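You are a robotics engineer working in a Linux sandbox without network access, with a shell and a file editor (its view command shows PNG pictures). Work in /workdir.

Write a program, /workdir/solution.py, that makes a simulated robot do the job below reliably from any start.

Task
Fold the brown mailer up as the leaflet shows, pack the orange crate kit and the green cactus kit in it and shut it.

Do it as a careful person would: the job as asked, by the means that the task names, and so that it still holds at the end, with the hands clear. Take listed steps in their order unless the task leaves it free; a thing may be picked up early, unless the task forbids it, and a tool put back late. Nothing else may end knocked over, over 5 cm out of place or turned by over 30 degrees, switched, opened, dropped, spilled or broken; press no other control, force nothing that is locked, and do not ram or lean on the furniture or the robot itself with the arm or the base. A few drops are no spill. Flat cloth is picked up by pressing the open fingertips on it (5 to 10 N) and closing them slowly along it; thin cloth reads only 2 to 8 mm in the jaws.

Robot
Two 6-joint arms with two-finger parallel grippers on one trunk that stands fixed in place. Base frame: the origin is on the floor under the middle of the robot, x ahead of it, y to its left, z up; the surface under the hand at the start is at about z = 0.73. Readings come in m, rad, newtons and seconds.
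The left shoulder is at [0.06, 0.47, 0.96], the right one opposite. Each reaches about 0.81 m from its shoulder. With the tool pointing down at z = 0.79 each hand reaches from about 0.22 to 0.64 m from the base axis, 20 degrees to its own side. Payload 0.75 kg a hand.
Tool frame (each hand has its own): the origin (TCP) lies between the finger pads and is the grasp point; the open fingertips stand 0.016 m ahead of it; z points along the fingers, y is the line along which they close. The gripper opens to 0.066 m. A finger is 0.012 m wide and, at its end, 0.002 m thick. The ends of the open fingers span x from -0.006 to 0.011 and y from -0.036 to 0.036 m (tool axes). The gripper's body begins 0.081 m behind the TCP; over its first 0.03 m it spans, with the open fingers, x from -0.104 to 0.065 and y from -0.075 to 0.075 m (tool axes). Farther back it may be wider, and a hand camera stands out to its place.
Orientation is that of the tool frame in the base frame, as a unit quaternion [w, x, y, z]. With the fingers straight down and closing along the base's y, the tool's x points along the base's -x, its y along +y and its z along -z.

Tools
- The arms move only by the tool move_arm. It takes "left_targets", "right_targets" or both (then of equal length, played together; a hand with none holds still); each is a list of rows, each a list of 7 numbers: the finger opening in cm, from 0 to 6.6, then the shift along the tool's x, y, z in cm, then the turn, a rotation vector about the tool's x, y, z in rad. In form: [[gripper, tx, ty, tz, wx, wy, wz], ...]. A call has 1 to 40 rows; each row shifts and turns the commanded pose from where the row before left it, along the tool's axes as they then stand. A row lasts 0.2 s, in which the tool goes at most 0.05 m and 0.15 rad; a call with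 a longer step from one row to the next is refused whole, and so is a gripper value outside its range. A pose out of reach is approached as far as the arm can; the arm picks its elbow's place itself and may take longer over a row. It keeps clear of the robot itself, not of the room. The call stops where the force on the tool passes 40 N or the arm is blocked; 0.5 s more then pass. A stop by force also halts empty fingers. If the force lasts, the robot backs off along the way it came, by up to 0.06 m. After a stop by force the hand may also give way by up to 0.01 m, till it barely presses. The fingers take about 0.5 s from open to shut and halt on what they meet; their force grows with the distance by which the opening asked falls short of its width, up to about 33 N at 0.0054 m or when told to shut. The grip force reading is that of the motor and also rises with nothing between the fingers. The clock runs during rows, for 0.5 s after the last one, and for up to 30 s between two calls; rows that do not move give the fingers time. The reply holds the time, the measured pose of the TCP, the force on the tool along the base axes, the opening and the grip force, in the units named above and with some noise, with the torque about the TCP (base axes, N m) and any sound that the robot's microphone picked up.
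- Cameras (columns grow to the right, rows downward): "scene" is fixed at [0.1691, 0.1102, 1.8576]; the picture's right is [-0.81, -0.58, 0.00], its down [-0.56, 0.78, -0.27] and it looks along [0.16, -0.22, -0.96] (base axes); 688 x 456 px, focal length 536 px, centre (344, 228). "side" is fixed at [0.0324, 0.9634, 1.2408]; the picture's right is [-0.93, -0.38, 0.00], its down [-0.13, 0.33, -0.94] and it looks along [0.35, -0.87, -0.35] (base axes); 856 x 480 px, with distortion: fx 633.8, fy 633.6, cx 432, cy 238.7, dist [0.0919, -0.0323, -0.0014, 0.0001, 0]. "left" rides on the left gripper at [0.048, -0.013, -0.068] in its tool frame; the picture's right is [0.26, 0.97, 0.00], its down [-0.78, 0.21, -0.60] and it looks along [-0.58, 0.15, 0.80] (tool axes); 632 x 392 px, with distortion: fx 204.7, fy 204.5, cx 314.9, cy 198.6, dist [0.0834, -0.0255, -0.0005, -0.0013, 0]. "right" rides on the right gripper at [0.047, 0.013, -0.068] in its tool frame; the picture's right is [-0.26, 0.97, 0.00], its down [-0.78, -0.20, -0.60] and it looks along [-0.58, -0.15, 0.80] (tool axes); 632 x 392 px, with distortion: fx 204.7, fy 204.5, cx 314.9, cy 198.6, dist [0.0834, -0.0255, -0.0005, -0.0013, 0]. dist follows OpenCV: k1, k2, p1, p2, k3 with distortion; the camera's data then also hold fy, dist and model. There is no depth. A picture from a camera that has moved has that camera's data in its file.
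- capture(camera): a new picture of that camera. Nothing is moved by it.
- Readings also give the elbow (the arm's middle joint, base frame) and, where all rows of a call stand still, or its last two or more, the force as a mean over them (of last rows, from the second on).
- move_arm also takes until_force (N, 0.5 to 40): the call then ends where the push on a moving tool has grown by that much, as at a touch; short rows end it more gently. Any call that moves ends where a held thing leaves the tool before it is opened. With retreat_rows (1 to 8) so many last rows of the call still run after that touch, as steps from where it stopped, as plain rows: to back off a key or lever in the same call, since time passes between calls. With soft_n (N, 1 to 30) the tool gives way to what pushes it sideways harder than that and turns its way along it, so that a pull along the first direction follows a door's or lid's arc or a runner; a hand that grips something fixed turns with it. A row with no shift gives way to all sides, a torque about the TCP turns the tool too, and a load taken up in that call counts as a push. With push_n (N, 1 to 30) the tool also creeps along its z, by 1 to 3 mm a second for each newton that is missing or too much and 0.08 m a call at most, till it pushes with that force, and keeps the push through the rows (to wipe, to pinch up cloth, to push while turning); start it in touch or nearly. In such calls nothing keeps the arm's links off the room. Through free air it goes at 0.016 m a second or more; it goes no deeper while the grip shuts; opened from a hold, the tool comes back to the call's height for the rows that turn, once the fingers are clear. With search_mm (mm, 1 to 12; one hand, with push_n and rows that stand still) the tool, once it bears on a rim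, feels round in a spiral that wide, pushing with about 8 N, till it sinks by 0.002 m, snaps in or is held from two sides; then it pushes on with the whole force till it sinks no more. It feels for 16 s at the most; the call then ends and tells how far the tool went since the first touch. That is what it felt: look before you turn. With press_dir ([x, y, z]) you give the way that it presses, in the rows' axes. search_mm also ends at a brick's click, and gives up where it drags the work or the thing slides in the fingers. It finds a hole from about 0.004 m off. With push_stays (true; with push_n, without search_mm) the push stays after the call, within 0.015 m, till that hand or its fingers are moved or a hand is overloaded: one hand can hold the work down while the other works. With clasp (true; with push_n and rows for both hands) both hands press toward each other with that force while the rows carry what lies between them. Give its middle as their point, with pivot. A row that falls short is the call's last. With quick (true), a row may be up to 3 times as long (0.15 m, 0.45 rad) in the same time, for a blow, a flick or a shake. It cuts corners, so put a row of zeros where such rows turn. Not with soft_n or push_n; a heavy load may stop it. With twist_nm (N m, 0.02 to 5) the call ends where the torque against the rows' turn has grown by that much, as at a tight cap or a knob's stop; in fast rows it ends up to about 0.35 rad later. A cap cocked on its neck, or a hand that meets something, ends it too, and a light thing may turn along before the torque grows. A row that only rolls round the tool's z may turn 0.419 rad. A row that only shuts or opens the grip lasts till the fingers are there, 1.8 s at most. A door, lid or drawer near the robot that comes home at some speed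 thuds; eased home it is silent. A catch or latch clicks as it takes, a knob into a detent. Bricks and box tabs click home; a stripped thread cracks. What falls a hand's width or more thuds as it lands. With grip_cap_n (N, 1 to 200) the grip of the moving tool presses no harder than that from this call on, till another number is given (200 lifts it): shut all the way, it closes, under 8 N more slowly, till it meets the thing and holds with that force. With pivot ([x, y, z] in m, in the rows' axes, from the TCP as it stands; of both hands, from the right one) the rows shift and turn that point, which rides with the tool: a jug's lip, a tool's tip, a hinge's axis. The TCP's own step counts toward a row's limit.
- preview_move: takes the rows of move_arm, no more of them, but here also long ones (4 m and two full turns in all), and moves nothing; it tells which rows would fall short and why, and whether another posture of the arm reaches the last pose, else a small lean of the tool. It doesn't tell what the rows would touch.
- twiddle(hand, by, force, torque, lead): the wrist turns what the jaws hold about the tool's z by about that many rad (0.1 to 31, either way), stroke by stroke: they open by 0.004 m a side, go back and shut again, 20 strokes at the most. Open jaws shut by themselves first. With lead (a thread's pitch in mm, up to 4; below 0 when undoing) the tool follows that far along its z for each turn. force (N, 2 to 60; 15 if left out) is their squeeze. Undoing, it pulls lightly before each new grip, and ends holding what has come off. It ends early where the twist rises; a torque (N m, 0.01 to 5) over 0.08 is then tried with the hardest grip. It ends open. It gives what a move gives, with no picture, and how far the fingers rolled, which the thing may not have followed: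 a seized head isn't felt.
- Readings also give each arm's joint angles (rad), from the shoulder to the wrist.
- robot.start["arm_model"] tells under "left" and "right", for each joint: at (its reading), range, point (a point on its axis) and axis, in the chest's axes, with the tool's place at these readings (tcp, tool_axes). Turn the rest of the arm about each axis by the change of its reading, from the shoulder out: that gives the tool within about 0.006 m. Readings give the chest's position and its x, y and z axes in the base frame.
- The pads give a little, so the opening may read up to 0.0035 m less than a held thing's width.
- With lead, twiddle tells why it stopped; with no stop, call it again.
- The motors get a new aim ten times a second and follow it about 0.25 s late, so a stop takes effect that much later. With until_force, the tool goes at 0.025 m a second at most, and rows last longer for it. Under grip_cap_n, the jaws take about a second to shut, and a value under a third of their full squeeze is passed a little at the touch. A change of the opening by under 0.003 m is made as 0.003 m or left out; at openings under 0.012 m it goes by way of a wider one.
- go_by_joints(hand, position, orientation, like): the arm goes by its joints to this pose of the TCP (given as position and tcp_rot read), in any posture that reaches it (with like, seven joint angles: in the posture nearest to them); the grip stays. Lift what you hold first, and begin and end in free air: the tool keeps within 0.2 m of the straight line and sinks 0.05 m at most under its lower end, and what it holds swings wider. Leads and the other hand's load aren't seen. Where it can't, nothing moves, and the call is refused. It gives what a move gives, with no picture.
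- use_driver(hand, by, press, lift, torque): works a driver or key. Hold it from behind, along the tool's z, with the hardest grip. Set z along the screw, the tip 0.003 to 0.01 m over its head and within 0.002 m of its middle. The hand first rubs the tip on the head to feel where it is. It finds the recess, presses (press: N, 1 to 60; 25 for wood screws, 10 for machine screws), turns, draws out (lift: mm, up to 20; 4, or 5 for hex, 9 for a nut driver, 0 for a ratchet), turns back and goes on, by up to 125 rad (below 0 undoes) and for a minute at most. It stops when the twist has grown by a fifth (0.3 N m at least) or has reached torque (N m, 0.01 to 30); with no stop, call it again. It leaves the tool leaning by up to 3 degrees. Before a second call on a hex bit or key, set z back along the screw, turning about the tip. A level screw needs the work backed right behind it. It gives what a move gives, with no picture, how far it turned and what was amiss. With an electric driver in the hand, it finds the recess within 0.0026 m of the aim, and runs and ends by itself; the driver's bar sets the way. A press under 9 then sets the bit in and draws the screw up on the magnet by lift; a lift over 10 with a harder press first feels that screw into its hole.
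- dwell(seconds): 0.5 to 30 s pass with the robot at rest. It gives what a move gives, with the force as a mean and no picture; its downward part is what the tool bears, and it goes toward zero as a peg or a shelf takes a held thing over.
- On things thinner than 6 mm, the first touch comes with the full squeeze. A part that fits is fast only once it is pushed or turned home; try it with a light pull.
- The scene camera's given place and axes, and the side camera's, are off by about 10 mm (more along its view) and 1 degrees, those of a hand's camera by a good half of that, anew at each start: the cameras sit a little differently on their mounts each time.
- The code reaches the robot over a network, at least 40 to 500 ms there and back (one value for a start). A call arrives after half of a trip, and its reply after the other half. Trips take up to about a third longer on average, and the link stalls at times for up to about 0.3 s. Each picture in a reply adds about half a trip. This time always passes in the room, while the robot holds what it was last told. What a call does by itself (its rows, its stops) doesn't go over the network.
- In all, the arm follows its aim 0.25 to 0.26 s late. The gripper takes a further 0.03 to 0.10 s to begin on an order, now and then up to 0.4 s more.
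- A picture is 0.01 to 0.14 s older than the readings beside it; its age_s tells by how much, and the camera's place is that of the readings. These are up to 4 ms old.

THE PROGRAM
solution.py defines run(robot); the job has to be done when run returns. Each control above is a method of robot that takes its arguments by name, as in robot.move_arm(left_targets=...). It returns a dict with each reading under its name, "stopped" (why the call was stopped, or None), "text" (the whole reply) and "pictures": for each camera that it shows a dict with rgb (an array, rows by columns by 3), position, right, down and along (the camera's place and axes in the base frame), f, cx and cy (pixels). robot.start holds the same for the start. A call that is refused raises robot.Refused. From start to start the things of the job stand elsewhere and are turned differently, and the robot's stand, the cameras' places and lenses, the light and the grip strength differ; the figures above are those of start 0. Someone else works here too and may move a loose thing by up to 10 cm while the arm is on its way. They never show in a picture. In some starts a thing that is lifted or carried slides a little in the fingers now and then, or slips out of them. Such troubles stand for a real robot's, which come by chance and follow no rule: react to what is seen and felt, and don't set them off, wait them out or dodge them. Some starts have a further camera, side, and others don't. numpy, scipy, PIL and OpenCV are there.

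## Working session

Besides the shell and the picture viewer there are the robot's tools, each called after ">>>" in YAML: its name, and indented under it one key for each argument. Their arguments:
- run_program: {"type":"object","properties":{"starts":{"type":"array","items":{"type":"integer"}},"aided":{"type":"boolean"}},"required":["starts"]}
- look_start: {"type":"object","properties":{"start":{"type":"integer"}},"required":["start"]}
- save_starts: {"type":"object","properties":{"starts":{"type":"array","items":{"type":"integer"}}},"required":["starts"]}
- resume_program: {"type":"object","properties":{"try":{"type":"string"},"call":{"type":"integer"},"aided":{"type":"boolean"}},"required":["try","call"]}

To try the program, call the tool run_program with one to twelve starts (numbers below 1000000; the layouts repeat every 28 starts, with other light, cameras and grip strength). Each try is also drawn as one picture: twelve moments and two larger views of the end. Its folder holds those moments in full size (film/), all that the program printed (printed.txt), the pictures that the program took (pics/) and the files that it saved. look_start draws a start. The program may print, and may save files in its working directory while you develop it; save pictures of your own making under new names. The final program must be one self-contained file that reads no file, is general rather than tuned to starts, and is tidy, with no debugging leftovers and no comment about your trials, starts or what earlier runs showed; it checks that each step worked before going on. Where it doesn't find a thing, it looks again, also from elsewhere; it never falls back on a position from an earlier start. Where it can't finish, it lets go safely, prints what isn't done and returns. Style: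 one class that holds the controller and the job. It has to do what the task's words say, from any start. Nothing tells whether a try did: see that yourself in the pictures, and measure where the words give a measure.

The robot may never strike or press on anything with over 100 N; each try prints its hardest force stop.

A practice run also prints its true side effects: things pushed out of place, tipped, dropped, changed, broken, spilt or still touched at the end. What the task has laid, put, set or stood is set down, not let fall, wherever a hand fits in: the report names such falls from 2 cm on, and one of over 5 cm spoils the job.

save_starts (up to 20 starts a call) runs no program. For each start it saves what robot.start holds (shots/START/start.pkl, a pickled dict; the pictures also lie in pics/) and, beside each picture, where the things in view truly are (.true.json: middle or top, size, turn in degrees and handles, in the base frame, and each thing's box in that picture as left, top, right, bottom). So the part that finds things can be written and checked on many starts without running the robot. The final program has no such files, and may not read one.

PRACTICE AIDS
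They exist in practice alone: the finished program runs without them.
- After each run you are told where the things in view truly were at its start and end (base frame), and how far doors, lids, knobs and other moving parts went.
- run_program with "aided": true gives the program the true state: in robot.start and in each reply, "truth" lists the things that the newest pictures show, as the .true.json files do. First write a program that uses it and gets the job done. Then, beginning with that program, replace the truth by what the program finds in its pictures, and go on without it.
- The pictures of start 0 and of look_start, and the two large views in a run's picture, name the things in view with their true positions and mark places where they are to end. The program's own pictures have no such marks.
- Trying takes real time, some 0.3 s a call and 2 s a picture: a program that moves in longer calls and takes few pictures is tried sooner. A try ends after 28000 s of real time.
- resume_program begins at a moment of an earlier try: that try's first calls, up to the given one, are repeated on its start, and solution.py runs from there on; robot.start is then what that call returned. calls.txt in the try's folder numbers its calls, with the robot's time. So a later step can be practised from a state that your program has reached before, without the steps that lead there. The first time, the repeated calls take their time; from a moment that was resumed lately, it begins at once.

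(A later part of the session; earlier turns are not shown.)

```bash
cd /workdir && cat src/a_base.py src/b_mailer.py src/l_init.py src/m_motion.py src/o_hands.py
```

```text
import re

import cv2
import numpy as np
from scipy.spatial.transform import Rotation

inv = np.linalg.inv
norm = np.linalg.norm
rad = np.radians

HANDS = ("left", "right")
SIDE = {"left": -1, "right": 1}      # which end of the mailer a hand works at
TABLE = 0.73

# The arm: link lengths, and how its soft joints give and stick.
UPPER_ARM, FOREARM, HAND, UPPER_ARM_BEND = 0.3058, 0.3, 0.1998, 0.1974
FINGERTIP = np.array([0.003, 0.0, 0.0163])                      # from the TCP
GIVE = 1 / np.array([43.0, 265.0, 227.0, 78.0, 37.0, 10.4])     # rad per N m
STICK = np.array([5.5, 11.0, 9.0, 0.0, 4.0, 0.0]) / 1000        # rad
OPEN = 0.066


def rot(vector):
    return cv2.Rodrigues(np.array(vector, float))[0]


def rotvec(matrix):
    return Rotation.from_matrix(matrix).as_rotvec()


def turn(axis, degrees):
    """Rotation about x, y or z (axis 0, 1 or 2)."""
    return rot(np.eye(3)[axis] * rad(degrees))


def facing(azimuth, slope, roll):
    """A tool that points toward an azimuth and down by a slope. At roll 0 its camera is underneath."""
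    return turn(2, azimuth) @ turn(1, 90 + slope) @ turn(2, roll)


def pose(position=(0, 0, 0), rotation=np.eye(3)):
    result = np.eye(4)
    result[:3, :3], result[:3, 3] = rotation, position
    return result


def nudge(six):
    return pose(six[:3], rot(six[3:]))


def apply(frame, points):
    return np.asarray(points) @ frame[:3, :3].T + frame[:3, 3]


def shifted(frame, by):
    return pose(frame[:3, 3] + by, frame[:3, :3])


def between(a, b, share):
    swing = rotvec(a[:3, :3].T @ b[:3, :3])
    return pose(a[:3, 3] + share * (b - a)[:3, 3], a[:3, :3] @ rot(share * swing))


def apart(a, b):
    """Distance and angle between two poses."""
    return norm((b - a)[:3, 3]), norm(rotvec(a[:3, :3].T @ b[:3, :3]))


def unit(vector):
    return np.asarray(vector, float) / norm(vector)


def mm(*values):
    return np.array(values, float) / 1000


def wrap(angle):
    return (angle + np.pi) % (2 * np.pi) - np.pi


def forward(q):
    """Pose of the fingertips' middle, from the shoulder, and its position Jacobian."""
    waist = rot([0, 0, q[0]])
    elbow = waist @ rot([0, q[1] + UPPER_ARM_BEND, 0]) @ [0, 0, UPPER_ARM]
    fore = waist @ rot([0, q[1] + q[2], 0])
    wrist = elbow + fore[:, 2] * FOREARM
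    rolled = fore @ rot([0, 0, q[3]])
    tool = rolled @ rot([0, q[4], 0]) @ rot([0, 0, q[5]])
    tip = wrist + tool @ (FINGERTIP + [0, 0, HAND])
    axes = [waist[:, 2], waist[:, 1], waist[:, 1], fore[:, 2], rolled[:, 1], tool[:, 2]]
    levers = tip - np.array([np.zeros(3), np.zeros(3), elbow, wrist, wrist, wrist])
    return pose(tip, tool), np.cross(axes, levers).T


def inverse(tip, near=None):
    """Joint angles that give this fingertip pose: the wrist bent forward, or as near to `near` as can be."""
    tool = tip[:3, :3]
    wrist = tip[:3, 3] - tool @ (FINGERTIP + [0, 0, HAND])
    cosine = (wrist @ wrist - UPPER_ARM ** 2 - FOREARM ** 2) / (2 * UPPER_ARM * FOREARM)
    bend = np.arccos(np.clip(cosine, -1, 1))
    lean = np.arctan2(norm(wrist[:2]), wrist[2]) - np.arctan2(
        FOREARM * np.sin(bend), UPPER_ARM + FOREARM * np.cos(bend))
    waist = np.arctan2(wrist[1], wrist[0])
    m = (rot([0, 0, waist]) @ rot([0, lean + bend, 0])).T @ tool
    angles = np.array([np.arctan2(m[1, 2], m[0, 2]), np.arccos(np.clip(m[2, 2], -1, 1)),
                       np.arctan2(m[2, 1], -m[2, 0])])
    flipped = wrap(angles * [1, -1, 1] + [np.pi, 0, np.pi])
    best = angles if near is None else min(angles, flipped, key=lambda a: np.abs(a - near[3:]).sum())
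    return np.r_[waist, lean - UPPER_ARM_BEND, bend + UPPER_ARM_BEND, best]
# The mailer's own frame lies under the middle of its floor: x to the right, y to the lid.
# A panel: the panel it hangs on, a point and the axis of its crease, its outline in the flat blank (mm).
def mirrored(half):
    return half + [(-x, y) for x, y in half[::-1]]


def make_panels():
    panels = {
        "floor": (None, (0, 0), (0, 0), mirrored([(88, -56.5), (88, 56.5)])),
        "front": ("floor", (0, -56.5), (-1, 0),
                  mirrored([(3, -109.5), (8, -112), (11, -120), (85, -120), (85, -56.5)])),
        "back": ("floor", (0, 56.5), (1, 0), mirrored([(85, 56.5), (85, 119.5)])),
        "lid": ("back", (0, 119.5), (1, 0), mirrored([(76.5, 119.5), (76.5, 229.5)])),
        "tuck": ("lid", (0, 229.5), (1, 0),
                 mirrored([(73, 229.5), (73, 264), (71, 274), (66, 280), (60, 284), (51, 286)])),
    }
    ear = [(85, 59.5), (134, 59.5), (138, 64), (138, 101), (113, 115), (85, 117)]
    wing = [(76.5, 122), (90, 124), (100, 130), (112, 142), (122, 154), (132, 169), (132, 203), (76.5, 222)]
    for hand, side in SIDE.items():
        for name, parent, outline in (
                ("outer", "floor", [(88, -57), (151, -57), (151, 57), (88, 57)]),
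                ("top", hand + " outer", [(151, -53.5), (158, -53.5), (158, 53.5), (151, 53.5)]),
                ("inner", hand + " top", [(158, -53.5), (220, -50.5), (220, 50.5), (158, 53.5)]),
                ("front ear", "front", [(x, -y) for x, y in ear]),
                ("back ear", "back", ear),
                ("wing", "lid", wing)):
            panels[f"{hand} {name}"] = (parent, (side * outline[0][0], 0), (0, -side),
                                        [(side * x, y) for x, y in outline])
    return panels


PANELS = make_panels()
CARD = 0.003


def own(hand, name):
    """A panel's full name: of a pair, the one on this hand's side."""
    return name if name in PANELS else f"{hand} {name}"


def panel_frames(fold):
    """For each panel, the map from the flat blank to where the crease angles (degrees) put it."""
    frames = {}
    for name, (parent, point, axis, _) in PANELS.items():
        crease = mm(*point, 1.5)
        swing = pose(crease, rot(np.r_[axis, 0] * rad(fold.get(name, 0)))) @ pose(-crease)
        frames[name] = frames[parent] @ swing if parent else np.eye(4)
    return frames


def folded(name, point, fold):
    """Where a point of a panel (mm, in the flat blank) goes with these crease angles."""
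    return apply(panel_frames(fold)[name], np.divide(point, 1000)) * 1000


def corners(name, height=CARD):
    outline = np.array(PANELS[name][3]) / 1000
    return np.c_[outline, np.full(len(outline), height)]


# The flat blank as it looks from above, on a grid.
CELL = 0.0015
GRID = np.dstack(np.meshgrid(np.arange(-170, 171) * CELL, np.arange(-100, 214) * CELL, CARD))


def painted(outlines):
    """Share of each grid cell that these outlines (mm) cover."""
    fine = 4
    image = np.zeros((GRID.shape[0] * fine, GRID.shape[1] * fine), np.uint8)
    for outline in outlines:
        cells = (np.array(outline) / 1000 - GRID[0, 0, :2]) / CELL
        cv2.fillPoly(image, [np.round((cells * fine + (fine - 1) / 2) * 16).astype(np.int32)], 255, shift=4)
    return cv2.resize(image, GRID.shape[1::-1], interpolation=cv2.INTER_AREA).astype(np.float32) / 255


def blur(image, sigma):
    return cv2.GaussianBlur(image, (0, 0), sigma)


def make_template():
    """Pinkness and brightness of the blank: card is pinker than wood, creases and slots are dark."""
    def bar(x0, x1, y0, y1):
        return [(x0, y0), (x1, y0), (x1, y1), (x0, y1)]

    creases = [bar(-half, half, y - 2, y + 2) for half, y in ((88, -56.5), (88, 56.5), (77, 119.5), (73, 229.5))]
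    slots, slits = [], []
    for s in (-1, 1):
        creases += [bar(s * x - 2, s * x + 2, y0, y1) for x, y0, y1 in (
            (88, -57, 57), (151, -55, 55), (158, -54, 54), (85, 59, 118), (85, -118, -59), (76.5, 122, 222))]
        for t in (-1, 1):
            slots.append(bar(s * 78.7, s * 83.3, t * 18, t * 42))
            slits.append(bar(s * 86, s * 135, t * 57.3, t * 59.2))
    card = painted([panel[3] for panel in PANELS.values()] + slits)
    crease = blur(painted(creases), 1)
    return card + 0.5 * crease, -0.12 * crease - 0.5 * painted(slots + slits)


TEMPLATE = make_template()
class Init:
    def __init__(self, robot):
        self.robot = robot
        self.heard = ""
        self.state = np.zeros(len(SPREAD))
        self.spread = np.diag(SPREAD ** 2)
        self.fold = {}
        self.setup_arms()
class Motion:
    def setup_arms(self):
        self.readings = self.robot.start
        model = self.readings["arm_model"]
        self.shoulder = {h: pose(np.add(self.readings["chest position"], model[h]["point"][1])) for h in HANDS}
        self.joints = {}
        self.trail = {h: np.array([STICK, -STICK]) for h in HANDS}    # behind the aim, either way
        self.way = {h: np.zeros(6) for h in HANDS}
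        self.note(self.readings)
        self.aim = {h: self.read_tcp(h) for h in HANDS}
        self.goal = {h: (self.tip(h), OPEN, np.zeros(3)) for h in HANDS}
        self.planned = dict(self.joints)

    def note(self, reply):
        self.readings = reply
        for h in HANDS:
            self.joints[h] = inverse(inv(self.shoulder[h]) @ self.read_tcp(h) @ pose(FINGERTIP),
                                     np.delete(reply[h + "_joint angles"], 2))

    def read_tcp(self, hand):
        w, x, y, z = self.readings[hand + "_tcp_rot"]
        return pose(self.readings[hand + "_position"], Rotation.from_quat([x, y, z, w]).as_matrix())

    def tip(self, hand, joints=None, state=None):
        """Where the fingertips' middle truly is."""
        offset, stand, _ = (self.state if state is None else state)[PART[hand]].reshape(3, 6)
        return self.shoulder[hand] @ nudge(stand) @ forward((self.joints[hand] if joints is None else joints) + offset)[0]

    def sampled(self, hand, keys, speed, spin):
        """The way through the key frames (pose, opening, force), cut into rows."""
        rows, last = [], self.goal[hand]
        for key in keys:
            key = key if isinstance(key, tuple) else (key,)
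            frame = key[0]
            gap = key[1] if len(key) > 1 and key[1] is not None else last[1]
            force = np.array(key[2], float) if len(key) > 2 else np.zeros(3)
            distance, angle = apart(last[0], frame)
            count = int(np.ceil(max(distance / speed / 0.2, angle / spin / 0.2, norm(force - last[2]) / 8, 0.5)))
            for share in np.arange(1, count + 1) / count:
                rows.append((between(last[0], frame, share), last[1] + share * (gap - last[1]),
                             last[2] + share * (force - last[2])))
            last = (frame, gap, force)
        return rows

    def aims(self, hand, rows):
        """What to command so that the soft, sticking joints follow these rows."""
        shoulder, q, way = self.shoulder[hand], self.planned[hand], self.way[hand]
        offset, stand, _ = self.state[PART[hand]].reshape(3, 6)
        for frame, gap, force in rows:
            wanted = inverse(inv(shoulder @ nudge(stand)) @ frame, q + offset) - offset
            load = GIVE * (forward(wanted)[1].T @ force)
            way = np.clip(way + wrap(wanted - q) / 0.002, -1, 1)
            q = wanted
            up, down = self.trail[hand]
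            trail = (up + down) / 2 + way * (up - down) / 2
            yield shoulder @ forward(q + load + trail)[0] @ pose(-FINGERTIP), gap, q, way

    def move(self, speed=0.2, spin=0.65, rest=0, free=False, grip=None, **paths):
        """Plays the hands' paths together. Returns whether they were played in full."""
        rows = {h: self.sampled(h, p if isinstance(p, list) else [p], speed, spin) for h, p in paths.items()}
        count = max(map(len, rows.values())) + rest
        plans = {h: list(self.aims(h, r + r[-1:] * (count - len(r)))) for h, r in rows.items()}
        still = {h: (self.aim[h], self.goal[h][1]) for h in HANDS}
        for h in plans:
            self.goal[h], self.planned[h], self.way[h] = rows[h][-1], *plans[h][-1][2:]
        whole = self.play([still | {h: plans[h][i][:2] for h in plans} for i in range(count)], list(plans), grip)
        if not whole:
            for h in HANDS if self.readings["stopped"] else plans:
                self.aim[h], self.planned[h] = self.read_tcp(h), self.joints[h]
                self.goal[h] = (self.tip(h), self.goal[h][1], np.zeros(3))
        elif free:
            for h in plans:
                _, _, q, way = plans[h][-1]
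                error = np.clip(wrap(q - self.joints[h]), -0.01, 0.01) * (STICK > 0)
                self.trail[h] += 0.35 * error * np.array([way > 0.9, way < -0.9])
        return whole

    def play(self, stations, hands, grip):
        """Commands these poses and openings in turn. Card that slides out from between the jaws is no reason to stop."""
        options = {} if grip is None else {"grip_cap_n": grip}
        while stations:
            table, leads_to = {h: [] for h in hands}, []
            for i, station in enumerate(stations):
                sizes = [apart(self.aim[h], station[h][0]) for h in hands]
                parts = int(np.ceil(max(max(d / 0.049, a / 0.148, 0.5) for d, a in sizes)))
                if len(leads_to) + parts > 40:
                    break
                leads_to += [i] * parts
                for h in hands:
                    start, (end, gap) = self.aim[h], station[h]
                    for share in np.arange(1, parts + 1) / parts:
                        here = between(start, end, share)
                        step = inv(self.aim[h]) @ here
                        table[h].append([min(max(gap * 100, 0), 6.6), *step[:3, 3] * 100, *rotvec(step[:3, :3])])
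                        self.aim[h] = here
            reply = self.robot.move_arm(**{h + "_targets": t for h, t in table.items()}, **options)
            self.note(reply)
            self.heard += reply["text"]
            slid = re.search(r"row (\d+).*left the tool", reply["stopped"] or "")
            if slid:
                self.aim = {h: self.read_tcp(h) for h in HANDS}
                stations, hands, options = stations[leads_to[min(int(slid[1]), len(leads_to)) - 1]:], HANDS, {}
            elif reply["stopped"] or "short" in reply["text"] or "out of reach" in reply["text"]:
                return False
            else:
                stations = stations[leads_to[-1] + 1:]
        return True

    def grip(self, hand, gap, cap=200):
        """Works the jaws alone and waits for them. Returns their opening."""
        self.goal[hand] = (self.goal[hand][0], gap, self.goal[hand][2])
        still = [[gap * 100, 0, 0, 0, 0, 0, 0]]
        self.note(self.robot.move_arm(**{hand + "_targets": still * 2}, grip_cap_n=cap))
        self.heard += self.readings["text"]
        return self.readings[hand + "_finger_gap"]
class Hands:
    def spot(self, hand, point, azimuth=180, slope=90, roll=90):
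        """A fingertip pose in the mailer's frame (mm, degrees), given for the right hand, mirrored for the left."""
        mirror = np.diag([SIDE[hand], 1, 1])
        return self.mailer() @ pose(mirror @ mm(*point), mirror @ facing(azimuth, slope, roll) @ np.diag([1, SIDE[hand], 1]))

    def toward(self, hand, vector):
        """A direction in the mailer's frame, given for the right hand, in base axes."""
        return self.mailer()[:3, :3] @ np.multiply(vector, [SIDE[hand], 1, 1])

    def route(self, hand, frames):
        """These poses, with more between them so that the wrist's joints turn evenly and it never passes straight."""
        back = inv(self.shoulder[hand])
        last = self.goal[hand][0]
        q = inverse(back @ last, self.planned[hand])
        for frame in frames:
            end = inverse(back @ frame)
            count = int(np.abs(end - q)[3:].max() / 0.4) + 1
            for share in np.arange(1, count) / count:
                here, joints = back @ between(last, frame, share), q + share * (end - q)
                for _ in range(6):
                    here[:3, :3] = between(here, forward(joints)[0], 0.6)[:3, :3]
                    joints[:3] = inverse(here)[:3]
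                yield self.shoulder[hand] @ pose(here[:3, 3], forward(joints)[0][:3, :3])
            yield frame
            last, q = frame, end

    def fly(self, gap=None, **goals):
        """A move through free air."""
        paths = {h: [(frame, gap) for frame in self.route(h, g if isinstance(g, list) else [g])]
                 for h, g in goals.items()}
        return self.move(speed=0.24, spin=0.72, free=True, **paths)

    def hold(self, hand, frame, force=16):
        """Presses the shut fingers on the card."""
        self.fly(gap=0, **{hand: shifted(frame, mm(0, 0, 25))})
        return self.move(speed=0.06, **{hand: [frame, (frame, 0, [0, 0, -force])]})

    def lift(self, *hands, by=60):
        """Takes the force off, then rises."""
        return self.move(speed=0.15, **{h: [self.goal[h][0], shifted(self.goal[h][0], mm(0, 0, by))] for h in hands})

    def drag(self, hand, by):
        """Slides the mailer under the hand that holds it."""
        frame, gap, force = self.goal[hand]
        start, end = self.tip(hand), shifted(frame, by)
        pull = force - 0.4 * force[2] * unit(by)
        self.move(speed=0.1, **{hand: [(frame, gap, pull), (end, gap, pull), (end, gap, force)]})
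        self.state[PART["mailer"]][:2] += (self.tip(hand) - start)[:2, 3]
        self.doubt(0.004, 2)

    def on(self, hand, name, point, change):
        """Where a point of a panel (mm, in the flat blank) goes if some creases change; all as for the right hand."""
        mirror = np.array([SIDE[hand], 1, 1])
        fold = self.fold | {own(hand, key): angle for key, angle in change.items()}
        return folded(own(hand, name), point * mirror, fold) * mirror

    def swinger(self, hand, name, place, roll, slope=79, pitch=0):
        """Makes key frames that put the outer pad's tip under a panel, at a radius and angle about its crease."""
        _, point, axis, _ = PANELS[own("right", name)]
        out = np.array([-axis[1], axis[0], 0])
        crease = np.r_[point + place * np.abs(axis), 0]
        azimuth = np.degrees(np.arctan2(-out[1], -out[0]))

        def key(radius, angle, height=0.0, push=0.0, gap=OPEN):
            root, tip = self.on(hand, name, crease + np.outer([0, radius], out), {name: angle})
            frame = self.spot(hand, tip + [0, 0, height], azimuth, slope, roll) @ pose(rotation=turn(1, pitch))
            across = frame[:3, 1] * np.sign(frame[2, 1])
            return shifted(frame, across * gap / 2), gap, self.toward(hand, push * unit(root - tip))
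        return key

    def pry(self, hand, holder, key, reach, degrees, squeeze=9):
        """Lifts a flat panel by its edge: the pad stands on the table, presses on the edge and swings up with it."""
        self.fly(gap=OPEN, **{hand: key(reach + 6, 0, 25)[0]})
        self.move(speed=0.04, **{hand: [key(reach + 6, 0, -2.5), key(reach + 1, 0, -2.5)]})
        frame, gap, force = self.goal[holder]

        def braced(*keys):
            return {hand: list(keys), holder: [(frame, gap, force - 0.8 * k[2] * [1, 1, 0]) for k in keys]}

        self.move(**braced(*[key(reach, 0, -2, push) for push in np.linspace(0, squeeze, 4)[1:]]))
        self.probe("pressed")
        self.move(**braced(*[key(reach, angle, 0, squeeze) for angle in np.linspace(5, degrees, int(degrees / 6))]))
        self.probe("pried")
        self.move(**braced(key(reach, degrees), key(reach + 10, degrees, 4), key(reach + 20, degrees, 8)))

    def probe(self, tag):
        pass
```

>>> resume_program:
  try: "056_start49"
  call: 213
  aided: true

```text
start 49: the program ran to its end; ended at 490 s after 61 calls; force stops 0; side effects: mailer is still touched; picture: runs/058_start49/film.png
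truly, at the start (base frame, m): brown mailer middle [0.297, -0.045, 0.731], turned -93.0 degrees; orange crate kit middle [0.491, 0.193, 0.738], turned -96.0 degrees; brown mailer inside top [0.301, -0.046, 0.733], turned -93.0 degrees; green cactus kit middle [0.346, 0.296, 0.739], turned -103.0 degrees; pink-potted cactus middle [0.43, 0.365, 0.753], turned -81.0 degrees; blue-potted cactus middle [0.49, 0.365, 0.745], turned -63.0 degrees; yellow-potted cactus middle [0.49, 0.425, 0.747], turned -72.0 degrees; red-potted cactus middle [0.43, 0.425, 0.745], turned -90.0 degrees; white-potted cactus middle [0.55, 0.365, 0.749], turned -45.0 degrees; black-potted cactus middle [0.55, 0.425, 0.753], turned -54.0 degrees; bare slate base middle [0.487, 0.55, 0.738], turned -90.0 degrees; brown mailer front wall middle [0.209, -0.04, 0.731], turned to 0.0 degrees (shut 90.0, open 0.0); brown mailer right outer wall middle [0.29, -0.165, 0.731], turned to -0.0 degrees (shut 90.0, open 0.0); brown mailer back wall middle [0.385, -0.051, 0.731], turned to -0.0 degrees (shut 90.0, open 0.0); brown mailer right front ear middle [0.204, -0.15, 0.731], turned to -0.0 degrees (shut 90.0, open 0.0); brown mailer right wall top middle [0.288, -0.2, 0.731], turned to 0.0 degrees (shut 90.0, open 0.0)
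truly, at the end (base frame, m): brown mailer middle [0.413, -0.048, 0.731], turned -96.0 degrees; orange crate kit middle [0.517, 0.199, 0.738], turned -74.0 degrees; brown mailer inside top [0.417, -0.049, 0.733], turned -96.0 degrees; green cactus kit middle [0.346, 0.296, 0.739], turned -103.0 degrees; brown mailer left inner wall middle [0.422, 0.033, 0.765], turned to 103.5 degrees (shut 90.0, open 0.0); brown mailer left wall top middle [0.422, 0.036, 0.795], turned to 75.6 degrees (shut 90.0, open 0.0); brown mailer left outer wall middle [0.422, 0.04, 0.763], turned to 89.7 degrees (shut 90.0, open 0.0); brown mailer left front ear middle [0.39, 0.04, 0.763], turned to 89.5 degrees (shut 90.0, open 0.0); brown mailer left back ear middle [0.455, 0.033, 0.763], turned to 89.5 degrees (shut 90.0, open 0.0); brown mailer front wall middle [0.356, -0.042, 0.763], turned to 87.9 degrees (shut 90.0, open 0.0); brown mailer right inner wall middle [0.404, -0.129, 0.764], turned to 97.2 degrees (shut 90.0, open 0.0); brown mailer right front ear middle [0.371, -0.129, 0.763], turned to 89.5 degrees (shut 90.0, open 0.0); brown mailer right outer wall middle [0.403, -0.136, 0.763], turned to 89.6 degrees (shut 90.0, open 0.0); brown mailer back wall middle [0.47, -0.055, 0.763], turned to 87.6 degrees (shut 90.0, open 0.0); brown mailer right wall top middle [0.404, -0.133, 0.795], turned to 82.1 degrees (shut 90.0, open 0.0); brown mailer right back ear middle [0.436, -0.137, 0.763], turned to 89.5 degrees (shut 90.0, open 0.0)
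truly, parts that move: brown mailer front wall turns from 90 (shut) to 0 (open) degrees: 0 at the start, 0 to 88 on the way, 87.9 at the end; brown mailer right outer wall turns from 90 (shut) to 0 (open) degrees: -0 at the start, -0 to 89.9 on the way, 89.6 at the end; brown mailer back wall turns from 90 (shut) to 0 (open) degrees: -0 at the start, -0 to 91.2 on the way, 87.6 at the end; brown mailer right front ear turns from 90 (shut) to 0 (open) degrees: -0 at the start, -0 to 89.6 on the way, 89.5 at the end; brown mailer right wall top turns from 90 (shut) to 0 (open) degrees: 0 at the start, 0 to 82.1 on the way, 82.1 at the end; brown mailer right inner wall turns from 90 (shut) to 0 (open) degrees: 98 at the start, 97.2 to 98 on the way, 97.2 at the end; brown mailer left back ear turns from 90 (shut) to 0 (open) degrees: 90.1 at the start, 73.2 to 90.1 on the way, 89.5 at the end; brown mailer right back ear turns from 90 (shut) to 0 (open) degrees: 89.6 at the start, 89.5 to 89.6 on the way, 89.5 at the end
```

```bash
cd /workdir && dev/L 58 | sed -E 's/ (tf|row|rwt|riw|rlw|rbe|rfe)=[-0-9]+//g' | cut -c1-190; cat dev/dbg.py dev/exp18.py dev/exp19.py
```

```text
215 400s let go | 0.409 -0.046 -96.0 0 bw=91 fw=88 lbe=73 lfe=70
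217 407s free | 0.408 -0.045 -97.0 0 lbe=73 lfe=70
223 419s pressed | 0.41 -0.047 -95.0 0 bw=90 fw=88 lbe=73 lfe=70
 l e[2.2 -2.8 2.2] F[-2.2 16. 6.9] | r e[0.7 1.8 1.2] F[-1.8 -14.8 24.1]
224 421s pried | 0.41 -0.047 -95.0 0 bw=90 fw=88 lbe=73 lfe=70 liw=29 lwt=14
 l e[1.9 -3.7 1.6] F[2.2 9.2 0.5] | r e[0.6 2. 1.3] F[-1.6 -11.7 22.6]
225 423s released | 0.41 -0.047 -95.0 0 bw=90 fw=88 lbe=73 liw=9 lwt=-1
227 427s up l e[2.9 1.6 2.9] F[0.6 2.1 -5.7] g0.0 | 0.412 -0.048 -96.0 0 bw=89 fw=88 lbe=73 lfe=70 liw=40 low=12 lwt=13
228 430s up l e[1.3 -0.5 3.3] F[-7.5 7.1 2.4] g0.0 | 0.412 -0.048 -96.0 0 bw=87 fw=87 lbe=87 liw=33 low=72 lwt=15
229 432s raised | 0.412 -0.048 -96.0 0 bw=87 fw=87 lbe=80 lfe=80 liw=19 low=32 lwt=6
CHECKPOINT leftraised call 229 clock 431.5
231 435s in l e[0.1 -1.8 2.5] F[-5.5 4.3 4.6] | 0.412 -0.048 -96.0 0 bw=87 fw=88 lbe=80 lfe=80 liw=19 low=31 lwt=6
233 437s pinched g2.1 f33.6 l e[5.1 0.9 -4.] F[1.2 -0.5 3.] | 0.412 -0.048 -96.0 0 bw=87 fw=88 lbe=80 lfe=81 liw=8 low=33 lwt=3
235 439s twist l e[-2.2 -4. 3.4] F[-1. 5.7 -1.1] g2.2 | 0.412 -0.048 -96.0 0 bw=87 fw=87 lbe=81 lfe=81 liw=8 low=37 lwt=10
236 440s twist l e[-1.9 -5.6 6.2] F[-0.9 7.5 1.5] g2.2 | 0.412 -0.048 -96.0 0 bw=87 fw=87 lbe=81 lfe=81 liw=10 low=37 lwt=19
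237 442s twist l e[-2.1 -6.4 6.6] F[-7.7 12.8 8.9] g2.1 | 0.412 -0.048 -96.0 0 bw=87 fw=87 lbe=82 lfe=82 liw=10 low=42 lwt=32
238 443s twist l e[-1.7 -4.7 5.9] F[-8.9 12.5 8.1] g2.2 | 0.412 -0.048 -96.0 0 bw=87 fw=87 lbe=81 lfe=81 liw=11 low=36 lwt=41
240 445s opened | 0.412 -0.048 -96.0 0 bw=87 fw=87 lbe=80 lfe=80 liw=14 low=30 lwt=17
241 446s creased | 0.412 -0.048 -96.0 0 bw=87 fw=87 lbe=80 lfe=80 liw=14 low=30 lwt=17
CHECKPOINT leftcreased call 241 clock 446.3
243 449s curl l e[1.7 -1.3 2.5] F[1.3 0.8 -4.5] g0.0 | 0.412 -0.048 -96.0 0 bw=87 fw=88 lbe=80 lfe=80 liw=16 low=30 lwt=17
244 450s curl l e[-3.3 -5.7 3.1] F[0.3 1.8 -5.8] g0.0 | 0.412 -0.048 -96.0 0 bw=87 fw=87 lbe=84 lfe=84 liw=23 low=48 lwt=24
245 451s curl l e[-3.4 -6. 5.5] F[-6.6 6.9 2.8] g0.0 | 0.412 -0.048 -96.0 0 bw=87 fw=87 lbe=85 lfe=85 liw=23 low=57 lwt=24
246 452s curl l e[-2.3 -8.4 15.2] F[-13.2 13.6 18.7] g0.0 | 0.412 -0.048 -96.0 0 bw=87 fw=87 lbe=86 lfe=86 liw=19 low=62 lwt=21
247 454s curl l e[-2.4 -3.4 -0.4] F[-5. 6.1 5.5] g0.0 | 0.412 -0.048 -96.0 0 bw=87 fw=87 lbe=84 lfe=84 liw=18 low=50 lwt=17
248 454s curl l e[-2.9 -1.9 -3.9] F[-4.2 4.9 5.4] g0.0 | 0.412 -0.048 -96.0 0 bw=87 fw=88 lbe=83 lfe=84 liw=18 low=45 lwt=17
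249 455s curl l e[-0.5 1.6 -6.7] F[-5.3 4.6 7.9] g0.0 | 0.412 -0.048 -96.0 0 bw=87 fw=88 lbe=82 lfe=82 liw=20 low=38 lwt=23
251 459s curled | 0.412 -0.048 -96.0 0 bw=87 fw=88 lbe=80 lfe=80 liw=18 low=32 lwt=18 lid=-8
CHECKPOINT leftcurled call 251 clock 458.6
253 462s near | 0.412 -0.048 -96.0 0 bw=87 fw=88 lbe=87 lfe=87 liw=22 low=69 lwt=24
254 463s up l e[-1.3 -4.2 5.] F[-0.3 2.2 -6.5] g57.0 | 0.412 -0.048 -96.0 0 bw=88 fw=88 lbe=89 lfe=89 liw=21 low=89 lwt=22
255 465s up l e[-1.4 0.5 5.1] F[-7. 15.4 6.9] g57.5 | 0.412 -0.048 -96.0 0 bw=88 fw=88 lbe=90 lfe=90 liw=34 low=90 lwt=38
CHECKPOINT leftup call 255 clock 464.7
256 466s in l e[0.7 -0.4 3.6] F[-5.4 10.1 5.4] g44.0 | 0.413 -0.049 -96.0 0 bw=88 fw=88 lbe=90 lfe=90 liw=42 low=90 lwt=69
257 468s in l e[0.9 -1. 4.8] F[-4.3 10. 7.2] g26.0 | 0.413 -0.049 -96.0 0 bw=88 fw=88 lbe=90 lfe=90 liw=48 low=90 lwt=99
258 470s in l e[0.2 -3.8 7.8] F[-7.5 11.4 10.5] g19.3 | 0.413 -0.049 -96.0 0 bw=88 fw=88 lbe=90 lfe=90 liw=61 low=90 lwt=99
CHECKPOINT leftin call 258 clock 469.6
260 472s shut g18.1 f33.0 [89.1, 96.6, 65.0] | 0.413 -0.049 -96.0 0 bw=88 fw=88 lbe=89 lfe=89 liw=65 low=89 lwt=97
262 474s opened g25.1 f1.0 [89.0, 96.4, 62.3] | 0.413 -0.049 -96.0 0 bw=88 fw=88 lbe=89 lfe=89 liw=62 low=89 lwt=96
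264 477s shut g16.9 f32.9 [89.0, 90.0, 74.1] | 0.413 -0.048 -96.0 0 bw=88 fw=88 lbe=89 lfe=89 liw=74 low=89 lwt=90
265 478s rock8 g18.5 f32.7 [90.4, 84.2, 80.4] | 0.413 -0.048 -96.0 0 bw=88 fw=88 lbe=90 lfe=90 liw=80 low=90 lwt=84
266 480s rock0 g8.3 f25.0 [90.0, 70.3, 109.7] | 0.413 -0.048 -96.0 0 bw=87 fw=88 lbe=90 lfe=90 liw=110 low=90 lwt=70
268 482s opened g25.3 f0.0 [89.8, 69.4, 109.1] | 0.413 -0.048 -96.0 0 bw=88 fw=88 lbe=90 lfe=90 liw=109 low=90 lwt=69
270 485s shut g8.3 f33.0 [90.2, 69.0, 111.0] | 0.413 -0.048 -96.0 0 bw=88 fw=88 lbe=90 lfe=90 liw=111 low=90 lwt=69
271 486s rock8 g9.7 f32.8 [90.4, 77.7, 102.6] | 0.413 -0.048 -96.0 0 bw=88 fw=88 lbe=90 lfe=90 liw=103 low=90 lwt=78
272 487s rock0 g8.3 f33.1 [89.9, 75.1, 105.1] | 0.413 -0.048 -96.0 0 bw=88 fw=88 lbe=90 lfe=90 liw=105 low=90 lwt=75
274 489s opened g25.3 f0.0 [89.7, 75.6, 103.6] | 0.413 -0.048 -96.0 0 bw=88 fw=88 lbe=90 lfe=90 liw=104 low=90 lwt=76
CHECKPOINT leftlatched call 274 clock 489.4
import pickle,os,glob,time
from core import *
import core
np.set_printoptions(precision=1,suppress=True,linewidth=170)
class Spy:
    def __init__(s,robot,dev): s._r=robot; s._d=dev; s.start=robot.start; s.Refused=robot.Refused
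    def __getattr__(s,n):
        f=getattr(s._r,n)
        def g(**k):
            r=f(**k); s._d.spy(n,k,r); return r
        return g
def start_no(): return int(os.getcwd().split('start')[-1].split('_')[0])
class Dev(Packer):
    def __init__(s,robot):
        s.out=open('log.txt','w'); s.truth={}; s.seen={}; s.log=[]; s.pics={}; s.ncall=0; s.tagname=''
        s.spy('start',{},robot.start); Packer.__init__(s,Spy(robot,s))
    def p(s,*a): print(*a,file=s.out,flush=True)
    def spy(s,n,k,r):
        if n!='start': s.ncall+=1
        if 'truth' in r:
            s.seen={t['name'].replace('brown mailer ',''):t for t in r['truth']}; s.truth.update(s.seen)
        if r.get('stopped'): s.p('   STOPPED',r['stopped'][:110])
        for l in r.get('text','').split('\n'):
            if any(w in l for w in('sound','heard','short','click','reach')): s.p('   TEXT',l[:200])
        if n=='capture':
            c=k['camera']; p=r['pictures'][c]; name=f'{len(s.pics):02d}{s.tagname}_{c}'
            s.pics[name]=dict(p,truth=r.get('truth'),alltruth=dict(s.truth),joints={h:s.joints[h].copy() for h in HANDS},state=s.state.copy(),spread=s.spread.copy(),fold=dict(s.fold),tcp={h:s.read_tcp(h) for h in HANDS},gaps={h:s.readings[h+'_finger_gap'] for h in HANDS},shoulder=s.shoulder)
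            cv2.imwrite(f'p_{name}.png',p['rgb'][:,:,::-1])
        else: s.log.append({a:b for a,b in r.items() if a not in('pictures','text','arm_model')})
    def pic(s,c,tag=''):
        s.tagname=tag; p=s.robot.capture(camera=c)['pictures'][c]; s.tagname=''; return p
    def save(s): pickle.dump((s.log,s.pics),open('log.pkl','wb'))
    def angles(s):
        return ' '.join(f"{''.join(w[0] for w in n.split()) if ' ' in n else n}={t['now']:.0f}" for n,t in sorted(s.seen.items()) if 'now' in t and abs(t['now'])>.5)
    def true_box(s):
        t=s.truth['brown mailer']; return pose([*t['centre'][:2],.73],turn(2,t['yaw']))
    def q(s,tag=''):
        m=s.truth.get('brown mailer',{}); s.p(f"{s.ncall} {s.readings['clock']:.0f}s",tag,'|',*m.get('centre',[]),m.get('yaw'),m.get('tilt'),s.angles())
    def err(s,h):
        T=s.tip(h);G=s.goal[h][0]; return f"{h[0]} e{(T-G)[:3,3]*1000} r{np.degrees(rotvec(T[:3,:3]@G[:3,:3].T))} F{np.array(s.readings[h+'_ft_force'])}"
    SKIP=('robot','out','log','pics','readings','truth','seen')
    def mark(s,name):
        pickle.dump({k:v for k,v in s.__dict__.items() if k not in s.SKIP}|{'truth':s.truth},open(f'ck_{name}.pkl','wb')); s.p(f'CHECKPOINT {name} call {s.ncall} clock {s.readings["clock"]}')
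    def load(s,run,name):
        f=glob.glob(f'/workdir/runs/{run}*/ck_{name}.pkl'); assert len(f)==1,f
        t=s.truth; s.__dict__.update(pickle.load(open(f[0],'rb'))); s.truth.update(t); s.note(s.readings)
def lean(az,el,roll=0):
    """tool pointing toward azimuth az, el below level; roll 0: hand camera underneath/behind, rail level"""
    return turn(2,az)@turn(1,90+el)@turn(2,roll)
def _probe(s,tag): s.q(tag); s.p('     ',s.err('left'),'|',s.err('right'))
Dev.probe=_probe
def _dwell(s,t): s.note(s.robot.dwell(seconds=t))
Dev.dwell=_dwell
def _sync(s,reset=False):
    """stand-in for a look: moves the estimate by what the box has truly moved"""
    m=s.truth['brown mailer']; t=np.array([*m['centre'][:2],rad(m['yaw'])])
    if reset: s.gauge=s.state[-3:]-t; s.gauge[2]=0
    else: s.state[-3:]=t+s.gauge
Dev.sync=_sync
LONG={'front':'front wall','back':'back wall','lid':'lid','tuck':'tuck flap'}
for h in HANDS: LONG.update({f'{h} outer':f'{h} outer wall',f'{h} top':f'{h} wall top',f'{h} inner':f'{h} inner wall',f'{h} wing':f'{h} lid wing',f'{h} front ear':f'{h} front ear',f'{h} back ear':f'{h} back ear'})
def _readfold(s,*names):
    for n in names or LONG:
        if LONG[n] in s.truth: s.fold[n]=s.truth[LONG[n]]['now']
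Dev.readfold=_readfold
_move=Packer.move
def _strict(s,*a,**k):
    ok=_move(s,*a,**k)
    if not ok and getattr(s,'strict',True): s.q('ABORT'); raise RuntimeError('move')
    return ok
Dev.move=_strict
from exp17 import *
def okey(d,h,phi,sl,over,push=0):
    R=np.array([88,1.5])+63*e2(phi)+1.5*e2(phi-90); B=R-over*e2(max(sl,phi)); B[1]=max(B[1],1.5)
    return jaw(d,h,B,sl,57,push*e2(phi+90))
def tilt(d,h):
    d.sync(); d.readfold(own(h,'top'),own(h,'outer')); p0=d.fold[own(h,'outer')]; d.fold[own(h,'top')]=0; k=lambda *a:okey(d,h,*a)
    T=k(p0,44,6)[0]
    d.fly(gap=.057,**{h:[shifted(T,d.toward(h,mm(70,0,40))),shifted(T,d.toward(h,mm(45,0,12)))]}); d.move(speed=.06,**{h:shifted(T,d.toward(h,mm(12,0,-3)))})
    steps(d,[k(p0,44,6),k(p0+10,44,8,1),k(40,44,10,1.5),k(55,46,12,1.5),k(70,50,13,1.5),k(76,52,14,1.5)],6,hand=h,tag='up')
    steps(d,[k(55,46,12),k(40,44,10),k(22,44,10)],3,hand=h,tag='back')
def holdback(d,h,F=10,top=93):
    d.lift(h,by=100)
    d.fly(gap=.04,**{h:[d.spot(h,(70,-40,140),180,85,150),d.spot(h,(90,-40,140),180,90,0),pinchpose(d,h,(85,-20,115))]})
    d.sync(); ear='back ear'; d.readfold('back',own(h,ear)); b0=d.fold['back']
    def at(b,z=0,x=0): return pinchpose(d,h,d.on(h,ear,(85+38,56.5+30,1.5),{'back':b,ear:90})+[x,0,z]+[0,-.18*z,0],b-70)
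    d.fly(gap=.056,**{h:[at(b0,45,3),at(b0,0,3)]}); d.move(**{h:(at(b0),.012)}); d.grip(h,0); d.q('pinched '+G(d,h)+d.err(h))
    d.move(speed=.05,spin=.4,rest=1,**{h:[(at(a),0,[0,0,-F*j/3]) for j,a in enumerate(np.linspace(b0,top,4))]}); d.q('pulled '+d.err(h)); d.mark('held')
def roll(d,h):
    d.sync(); k=lambda *a:okey(d,h,*a)
    steps(d,[k(40,44,10,1.5),k(55,46,12,1.5),k(70,50,13,1.5),k(82,54,14,2),k(91,57,16,2.5)],3,hand=h,tag='up'); d.mark(h+'up')
    J=lambda z,sl,g,Fz=0,Fx=-1:jaw(d,h,(89.5,z),sl,g,(Fx,Fz))
    steps(d,[J(42,64,55,-1.5),J(36,70,52,-2),J(28,76,44,-2),J(22,82,33,-2),J(18,87,23,-2,0),J(16,90,16,-2,0)],1,hand=h,tag='in',rest=1,speed=.04); d.mark(h+'in')
    T=J(16,90,10)[0]; d.move(rest=8,grip=6,**{h:(T,0,[0,0,-3])}); d.q('shut '+G(d,h))
    d.move(rest=2,**{h:(T,0,[0,0,-12])}); d.q('down '+G(d,h)); d.mark(h+'shut'); d.pic(h)
    if 'click' in d.heard: d.move(**{h:T}); d.grip(h,.03); d.q('opened '+G(d,h)); d.pic(h); d.mark(h+'opened')
def jaw(d,h,B,sl,g,F=(0,0)):
    m=np.add(B,g/2*e2(sl+90)); y=np.interp(sl,[58,85],[-16,-9])
    return d.spot(h,(m[0],y,m[1]),180,sl,90)@pose(rotation=turn(1,np.interp(sl,[50,80],[-5,-21]))),g/1000,d.toward(h,[F[0],0,F[1]])
def roll(d,h):
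    d.sync(); k=lambda *a:okey(d,h,*a)
    steps(d,[k(30,44,10),k(40,44,10,1.5),k(55,46,12,1.5),k(70,50,13,1.5),k(82,54,14,2),k(91,57,16,2.5)],3,hand=h,tag='up'); d.mark(h+'up')
    J=lambda z,sl,g,Fz=0,Fx=-1:jaw(d,h,(89.5,z),sl,g,(Fx,Fz))
    steps(d,[J(43,64,50,-1.5),J(38,70,44,-2),J(33,76,36,-2),J(30,82,27,-2),J(28,87,20,-2,0),J(28,90,15,-2,0)],1,hand=h,tag='in',rest=1,speed=.04); d.mark(h+'in')
    T=J(28,90,10)[0]; d.move(rest=8,grip=6,**{h:(T,0,[0,0,-3])}); d.q('shut '+G(d,h))
    d.move(rest=2,**{h:(T,0,[0,0,-12])}); d.q('down '+G(d,h)); d.mark(h+'shut'); d.pic(h)
    if 'click' in d.heard: d.move(**{h:T}); d.grip(h,.03); d.q('opened '+G(d,h)); d.pic(h); d.mark(h+'opened')
def nip(d,h,name,point,heading,change={},up=1,back=0):
    """tool in the plane of a panel, pointing along heading (flat blank), pads on its faces"""
    z=np.r_[e2(heading),0]; y=np.array([0,0,up]); M=np.diag([SIDE[h],1,1])
    F=panel_frames(d.fold|{own(h,k):a for k,a in change.items()})[own(h,name)]
    return d.mailer()@F@pose(M@(mm(*point,1.5)-z*back/1000),M@np.c_[np.cross(y,z),y,z]@np.diag([1,SIDE[h],1]))
def unwing(d,h):
    T=d.goal[h][0]; d.fly(**{h:[shifted(T,d.toward(h,mm(70,0,10))),d.spot(h,(190,20,170),180,70,45)]})
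    d.sync(); d.readfold('back','lid',own(h,'wing')); w=d.fold[own(h,'wing')]
    at=lambda a,back=0:nip(d,h,'wing',(112,186),242,{'wing':a},back=back)
    d.fly(gap=.04,**{h:[at(w,50),at(w)]}); d.grip(h,0); d.q('pinched '+G(d,h)+d.err(h))
    steps(d,[at(a) for a in np.linspace(w,-38,8)],4,hand=h); steps(d,[at(a) for a in(-20,-5)],4,hand=h); d.grip(h,.04); d.q('let go')
    d.fly(**{h:[at(-5,50),d.spot(h,(190,20,170),180,70,45)]}); d.readfold(own(h,'wing'),'lid'); d.sync()
    T=okey(d,h,22,44,10)[0]; d.fly(gap=.057,**{h:[shifted(T,d.toward(h,mm(70,0,30))),shifted(T,d.toward(h,mm(25,0,0)))]}); d.mark('unwinged')
def rollin(d,h):
    d.sync(); J=lambda z,sl,g,Fz=0,Fx=-1:jaw(d,h,(89.5,z),sl,g,(Fx,Fz))
    steps(d,[J(43,64,50,-1.5),J(38,70,44,-2),J(33,76,36,-2),J(30,82,27,-2),J(28,87,20,-2,0),J(28,90,15,-2,0)],2,hand=h,tag='in',rest=1,speed=.04); d.mark(h+'in')
    T=J(28,90,10)[0]; d.move(rest=8,grip=6,**{h:(T,0,[0,0,-3])}); d.q('shut '+G(d,h))
    d.move(rest=2,**{h:(T,0,[0,0,-12])}); d.q('down '+G(d,h)); d.mark(h+'shut'); d.pic(h)
    if 'click' in d.heard: d.move(**{h:T}); d.grip(h,.03); d.q('opened '+G(d,h)); d.pic(h); d.mark(h+'opened')
def finish(d,h):
    T=d.goal[h][0]; d.move(**{h:(T,0,[0,0,-3])})
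    for cap in (8,11,15,200):
        d.move(rest=4,grip=cap,**{h:(T,0,[0,0,-3])}); d.q(f'cap{cap} '+G(d,h)); d.p([round(d.truth[LONG[own(h,n)]]['now'],1) for n in('outer','top','inner','front')])
        if 'click' in d.heard: break
    d.mark('tight')
    if 'click' not in d.heard:
        for a in (6,12,-6,-12):
            d.move(rest=2,**{h:(T@pose(rotation=turn(0,a)),0,[0,0,-8])}); d.q(f'rock{a} '+G(d,h)); d.p([round(d.truth[LONG[own(h,n)]]['now'],1) for n in('outer','top','inner','front')])
            if 'click' in d.heard: break
    d.move(**{h:T}); d.grip(h,.03); d.q('opened '+G(d,h)); d.pic(h); d.pic('left'); d.mark(h+'opened')
def fine(d,h,tag): d.q(tag+' '+G(d,h)+str([round(d.truth['brown mailer '[:0]+n]['now'],1) for n in(h+' outer wall',h+' wall top',h+' inner wall')]))
def finish(d,h):
    T=d.goal[h][0]; d.move(**{h:(T,0,[0,0,-3])})
    for g in (.016,.0125,.009,0):
        d.grip(h,g); fine(d,h,f'gap{g}')
        if 'click' in d.heard: break
    d.mark('tight')
    if 'click' not in d.heard:
        for a in (6,12,-6,-12):
            d.move(rest=2,**{h:(T@pose(rotation=turn(0,a)),0,[0,0,-8])}); fine(d,h,f'rock{a}')
            if 'click' in d.heard: break
    d.move(**{h:T}); d.grip(h,.03); d.q('opened '+G(d,h)); d.pic(h); d.pic('left'); d.mark(h+'opened')
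from exp18 import *
def free(d):
    d.move(left=d.goal['left'][0]); d.grip('left',.035); d.q('let go')
    d.move(speed=.1,**{h:d.goal[h][0]@pose(mm(0,0,-65)) for h in HANDS}); d.sync()
    d.fly(gap=.04,right=d.spot('right',(150,-10,130),180,80,120),left=[d.spot('left',(120,-40,140),180,90,0),d.spot('left',(170,-20,130),180,85,90)]); d.q('free'); d.readfold()
def roll2(d,h):
    d.sync(); d.readfold(own(h,'top'),own(h,'outer')); p0=d.fold[own(h,'outer')]; d.fold[own(h,'top')]=0; k=lambda *a:okey(d,h,*a)
    T=k(p0,44,6)[0]
    d.fly(gap=.057,**{h:[shifted(T,d.toward(h,mm(70,0,40))),shifted(T,d.toward(h,mm(45,0,12)))]}); d.move(speed=.06,**{h:shifted(T,d.toward(h,mm(12,0,-3)))})
    steps(d,[k(p0,44,6),k(p0+10,44,8,1),k(40,44,10,1.5),k(55,46,12,1.5),k(70,50,13,1.5),k(82,54,14,2),k(91,57,16,2.5)],4,hand=h,tag='up'); d.mark(h+'up')
    J=lambda z,sl,g,Fz=0,Fx=-1:jaw(d,h,(89.5,z),sl,g,(Fx,Fz))
    steps(d,[J(43,64,50,-1.5),J(38,70,44,-2),J(33,76,36,-2),J(30,82,27,-2),J(28,87,20,-2,0),J(28,90,15,-2,0)],2,hand=h,tag='in',speed=.04); d.mark(h+'in')
    T=J(28,90,10)[0]; d.heard=''
    for n in range(3):
        d.move(**{h:(T,.015,[0,0,-3])}); d.grip(h,0); fine(d,h,'shut')
        if n: 
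            for a in (10,-10,0): d.move(rest=1,**{h:(T@pose(rotation=turn(0,a)),0,[0,0,-8])}); fine(d,h,f'rock{a}')
        d.move(**{h:T}); d.grip(h,.025); fine(d,h,'opened')
        if 'click' in d.heard: break
    d.mark(h+'latched')
def side2(d):
    free(d); crack(d,'left',(15,-14,180,68,180)); curl(d,'left'); roll2(d,'left')
```

```bash
cd /workdir && dev/L 56 | sed -E 's/ (tf|row|rwt|riw|rlw|rbe|rfe)=[-0-9]+//g' | cut -c1-190; ls runs/058_start49 runs/058_start49/film; cat dev/tile.py; grep -n "truly, parts" -r runs/058_start49/*.txt | head
```

```text
202 384s gap0.016 g15.3 f5.3 [89.2, 76.7, 93.7] | 0.406 -0.034 -100.0 0 bw=91 fw=82 lbe=91 lfe=70
203 385s gap0.0125 g14.7 f11.3 [89.2, 76.2, 94.4] | 0.405 -0.035 -100.0 0 bw=91 fw=82 lbe=91 lfe=70
204 386s gap0.009 g13.3 f18.5 [89.4, 73.5, 98.9] | 0.405 -0.035 -100.0 0 bw=91 fw=82 lbe=91 lfe=70
205 388s gap0 g8.1 f32.5 [90.1, 67.1, 112.9] | 0.406 -0.034 -100.0 0 bw=91 fw=82 lbe=91 lfe=70
CHECKPOINT tight call 205 clock 388.1
206 389s rock6 g8.8 f33.0 [90.4, 72.5, 107.6] | 0.405 -0.035 -100.0 0 bw=91 fw=82 lbe=91 lfe=70
207 391s rock12 g10.6 f32.9 [90.4, 77.9, 102.4] | 0.407 -0.032 -101.0 0 bw=91 fw=83 lbe=89 lfe=70
208 392s rock-6 g9.1 f32.3 [89.8, 75.4, 104.8] | 0.406 -0.035 -100.0 0 bw=91 fw=83 lbe=91 lfe=70
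209 394s rock-12 g11.9 f32.5 [89.7, 73.7, 105.4] | 0.404 -0.039 -98.0 0 bw=91 fw=83 lbe=89 lfe=70
 TEXT heard: click, click
211 397s opened g30.2 f0.2 | 0.405 -0.037 -99.0 0 bw=91 fw=88 lbe=90 lfe=70
CHECKPOINT rightopened call 213 clock 397.1
runs/058_start49:
calls.txt
ck_leftcreased.pkl
ck_leftcurled.pkl
ck_leftin.pkl
ck_leftlatched.pkl
ck_leftraised.pkl
ck_leftup.pkl
film
film.png
log.pkl
log.txt
p_00_left.png
pics
printed.txt
solution.py

runs/058_start49/film:
00_397s.png
01_397s.png
02_419s.png
03_419s.png
04_419s.png
05_442s.png
06_442s.png
07_466s.png
08_466s.png
09_466s.png
10_490s.png
11_490s.png
import cv2,numpy as np,sys,glob,os
def tile(files,cols,out='/workdir/tmp/a.png',w=632,crop=None):
    ims=[]
    for f in files:
        im=cv2.imread(f) if isinstance(f,str) else f
        if crop is not None: im=im[crop[1]:crop[3],crop[0]:crop[2]]
        im=cv2.resize(im,(w,int(im.shape[0]*w/im.shape[1])),interpolation=cv2.INTER_AREA if w<im.shape[1] else cv2.INTER_CUBIC)
        if isinstance(f,str): cv2.putText(im,os.path.basename(f)[2:-4],(4,14),0,.5,(0,255,255),1)
        ims.append(im)
    H=max(i.shape[0] for i in ims); ims=[np.pad(i,((0,H-i.shape[0]),(0,0),(0,0))) for i in ims]
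    while len(ims)%cols: ims.append(ims[0]*0)
    cv2.imwrite(out,np.vstack([np.hstack(ims[i:i+cols]) for i in range(0,len(ims),cols)]))
def lastrun(): return sorted(glob.glob('/workdir/runs/*'),key=lambda s:int(os.path.basename(s).split('_')[0]))[-1]
if __name__=='__main__':
    # tile.py run pattern[,pattern] cols width [crop]
    r=lastrun() if sys.argv[1]=='-' else glob.glob(f'/workdir/runs/{int(sys.argv[1]):03d}_*')[0]
    fs=[f for p in sys.argv[2].split(',') for f in sorted(glob.glob(f'{r}/p_{p}.png'),key=os.path.getmtime)]
    tile(fs,int(sys.argv[3]),w=int(sys.argv[4]),crop=list(map(int,sys.argv[5].split(','))) if len(sys.argv)>5 else None)
```

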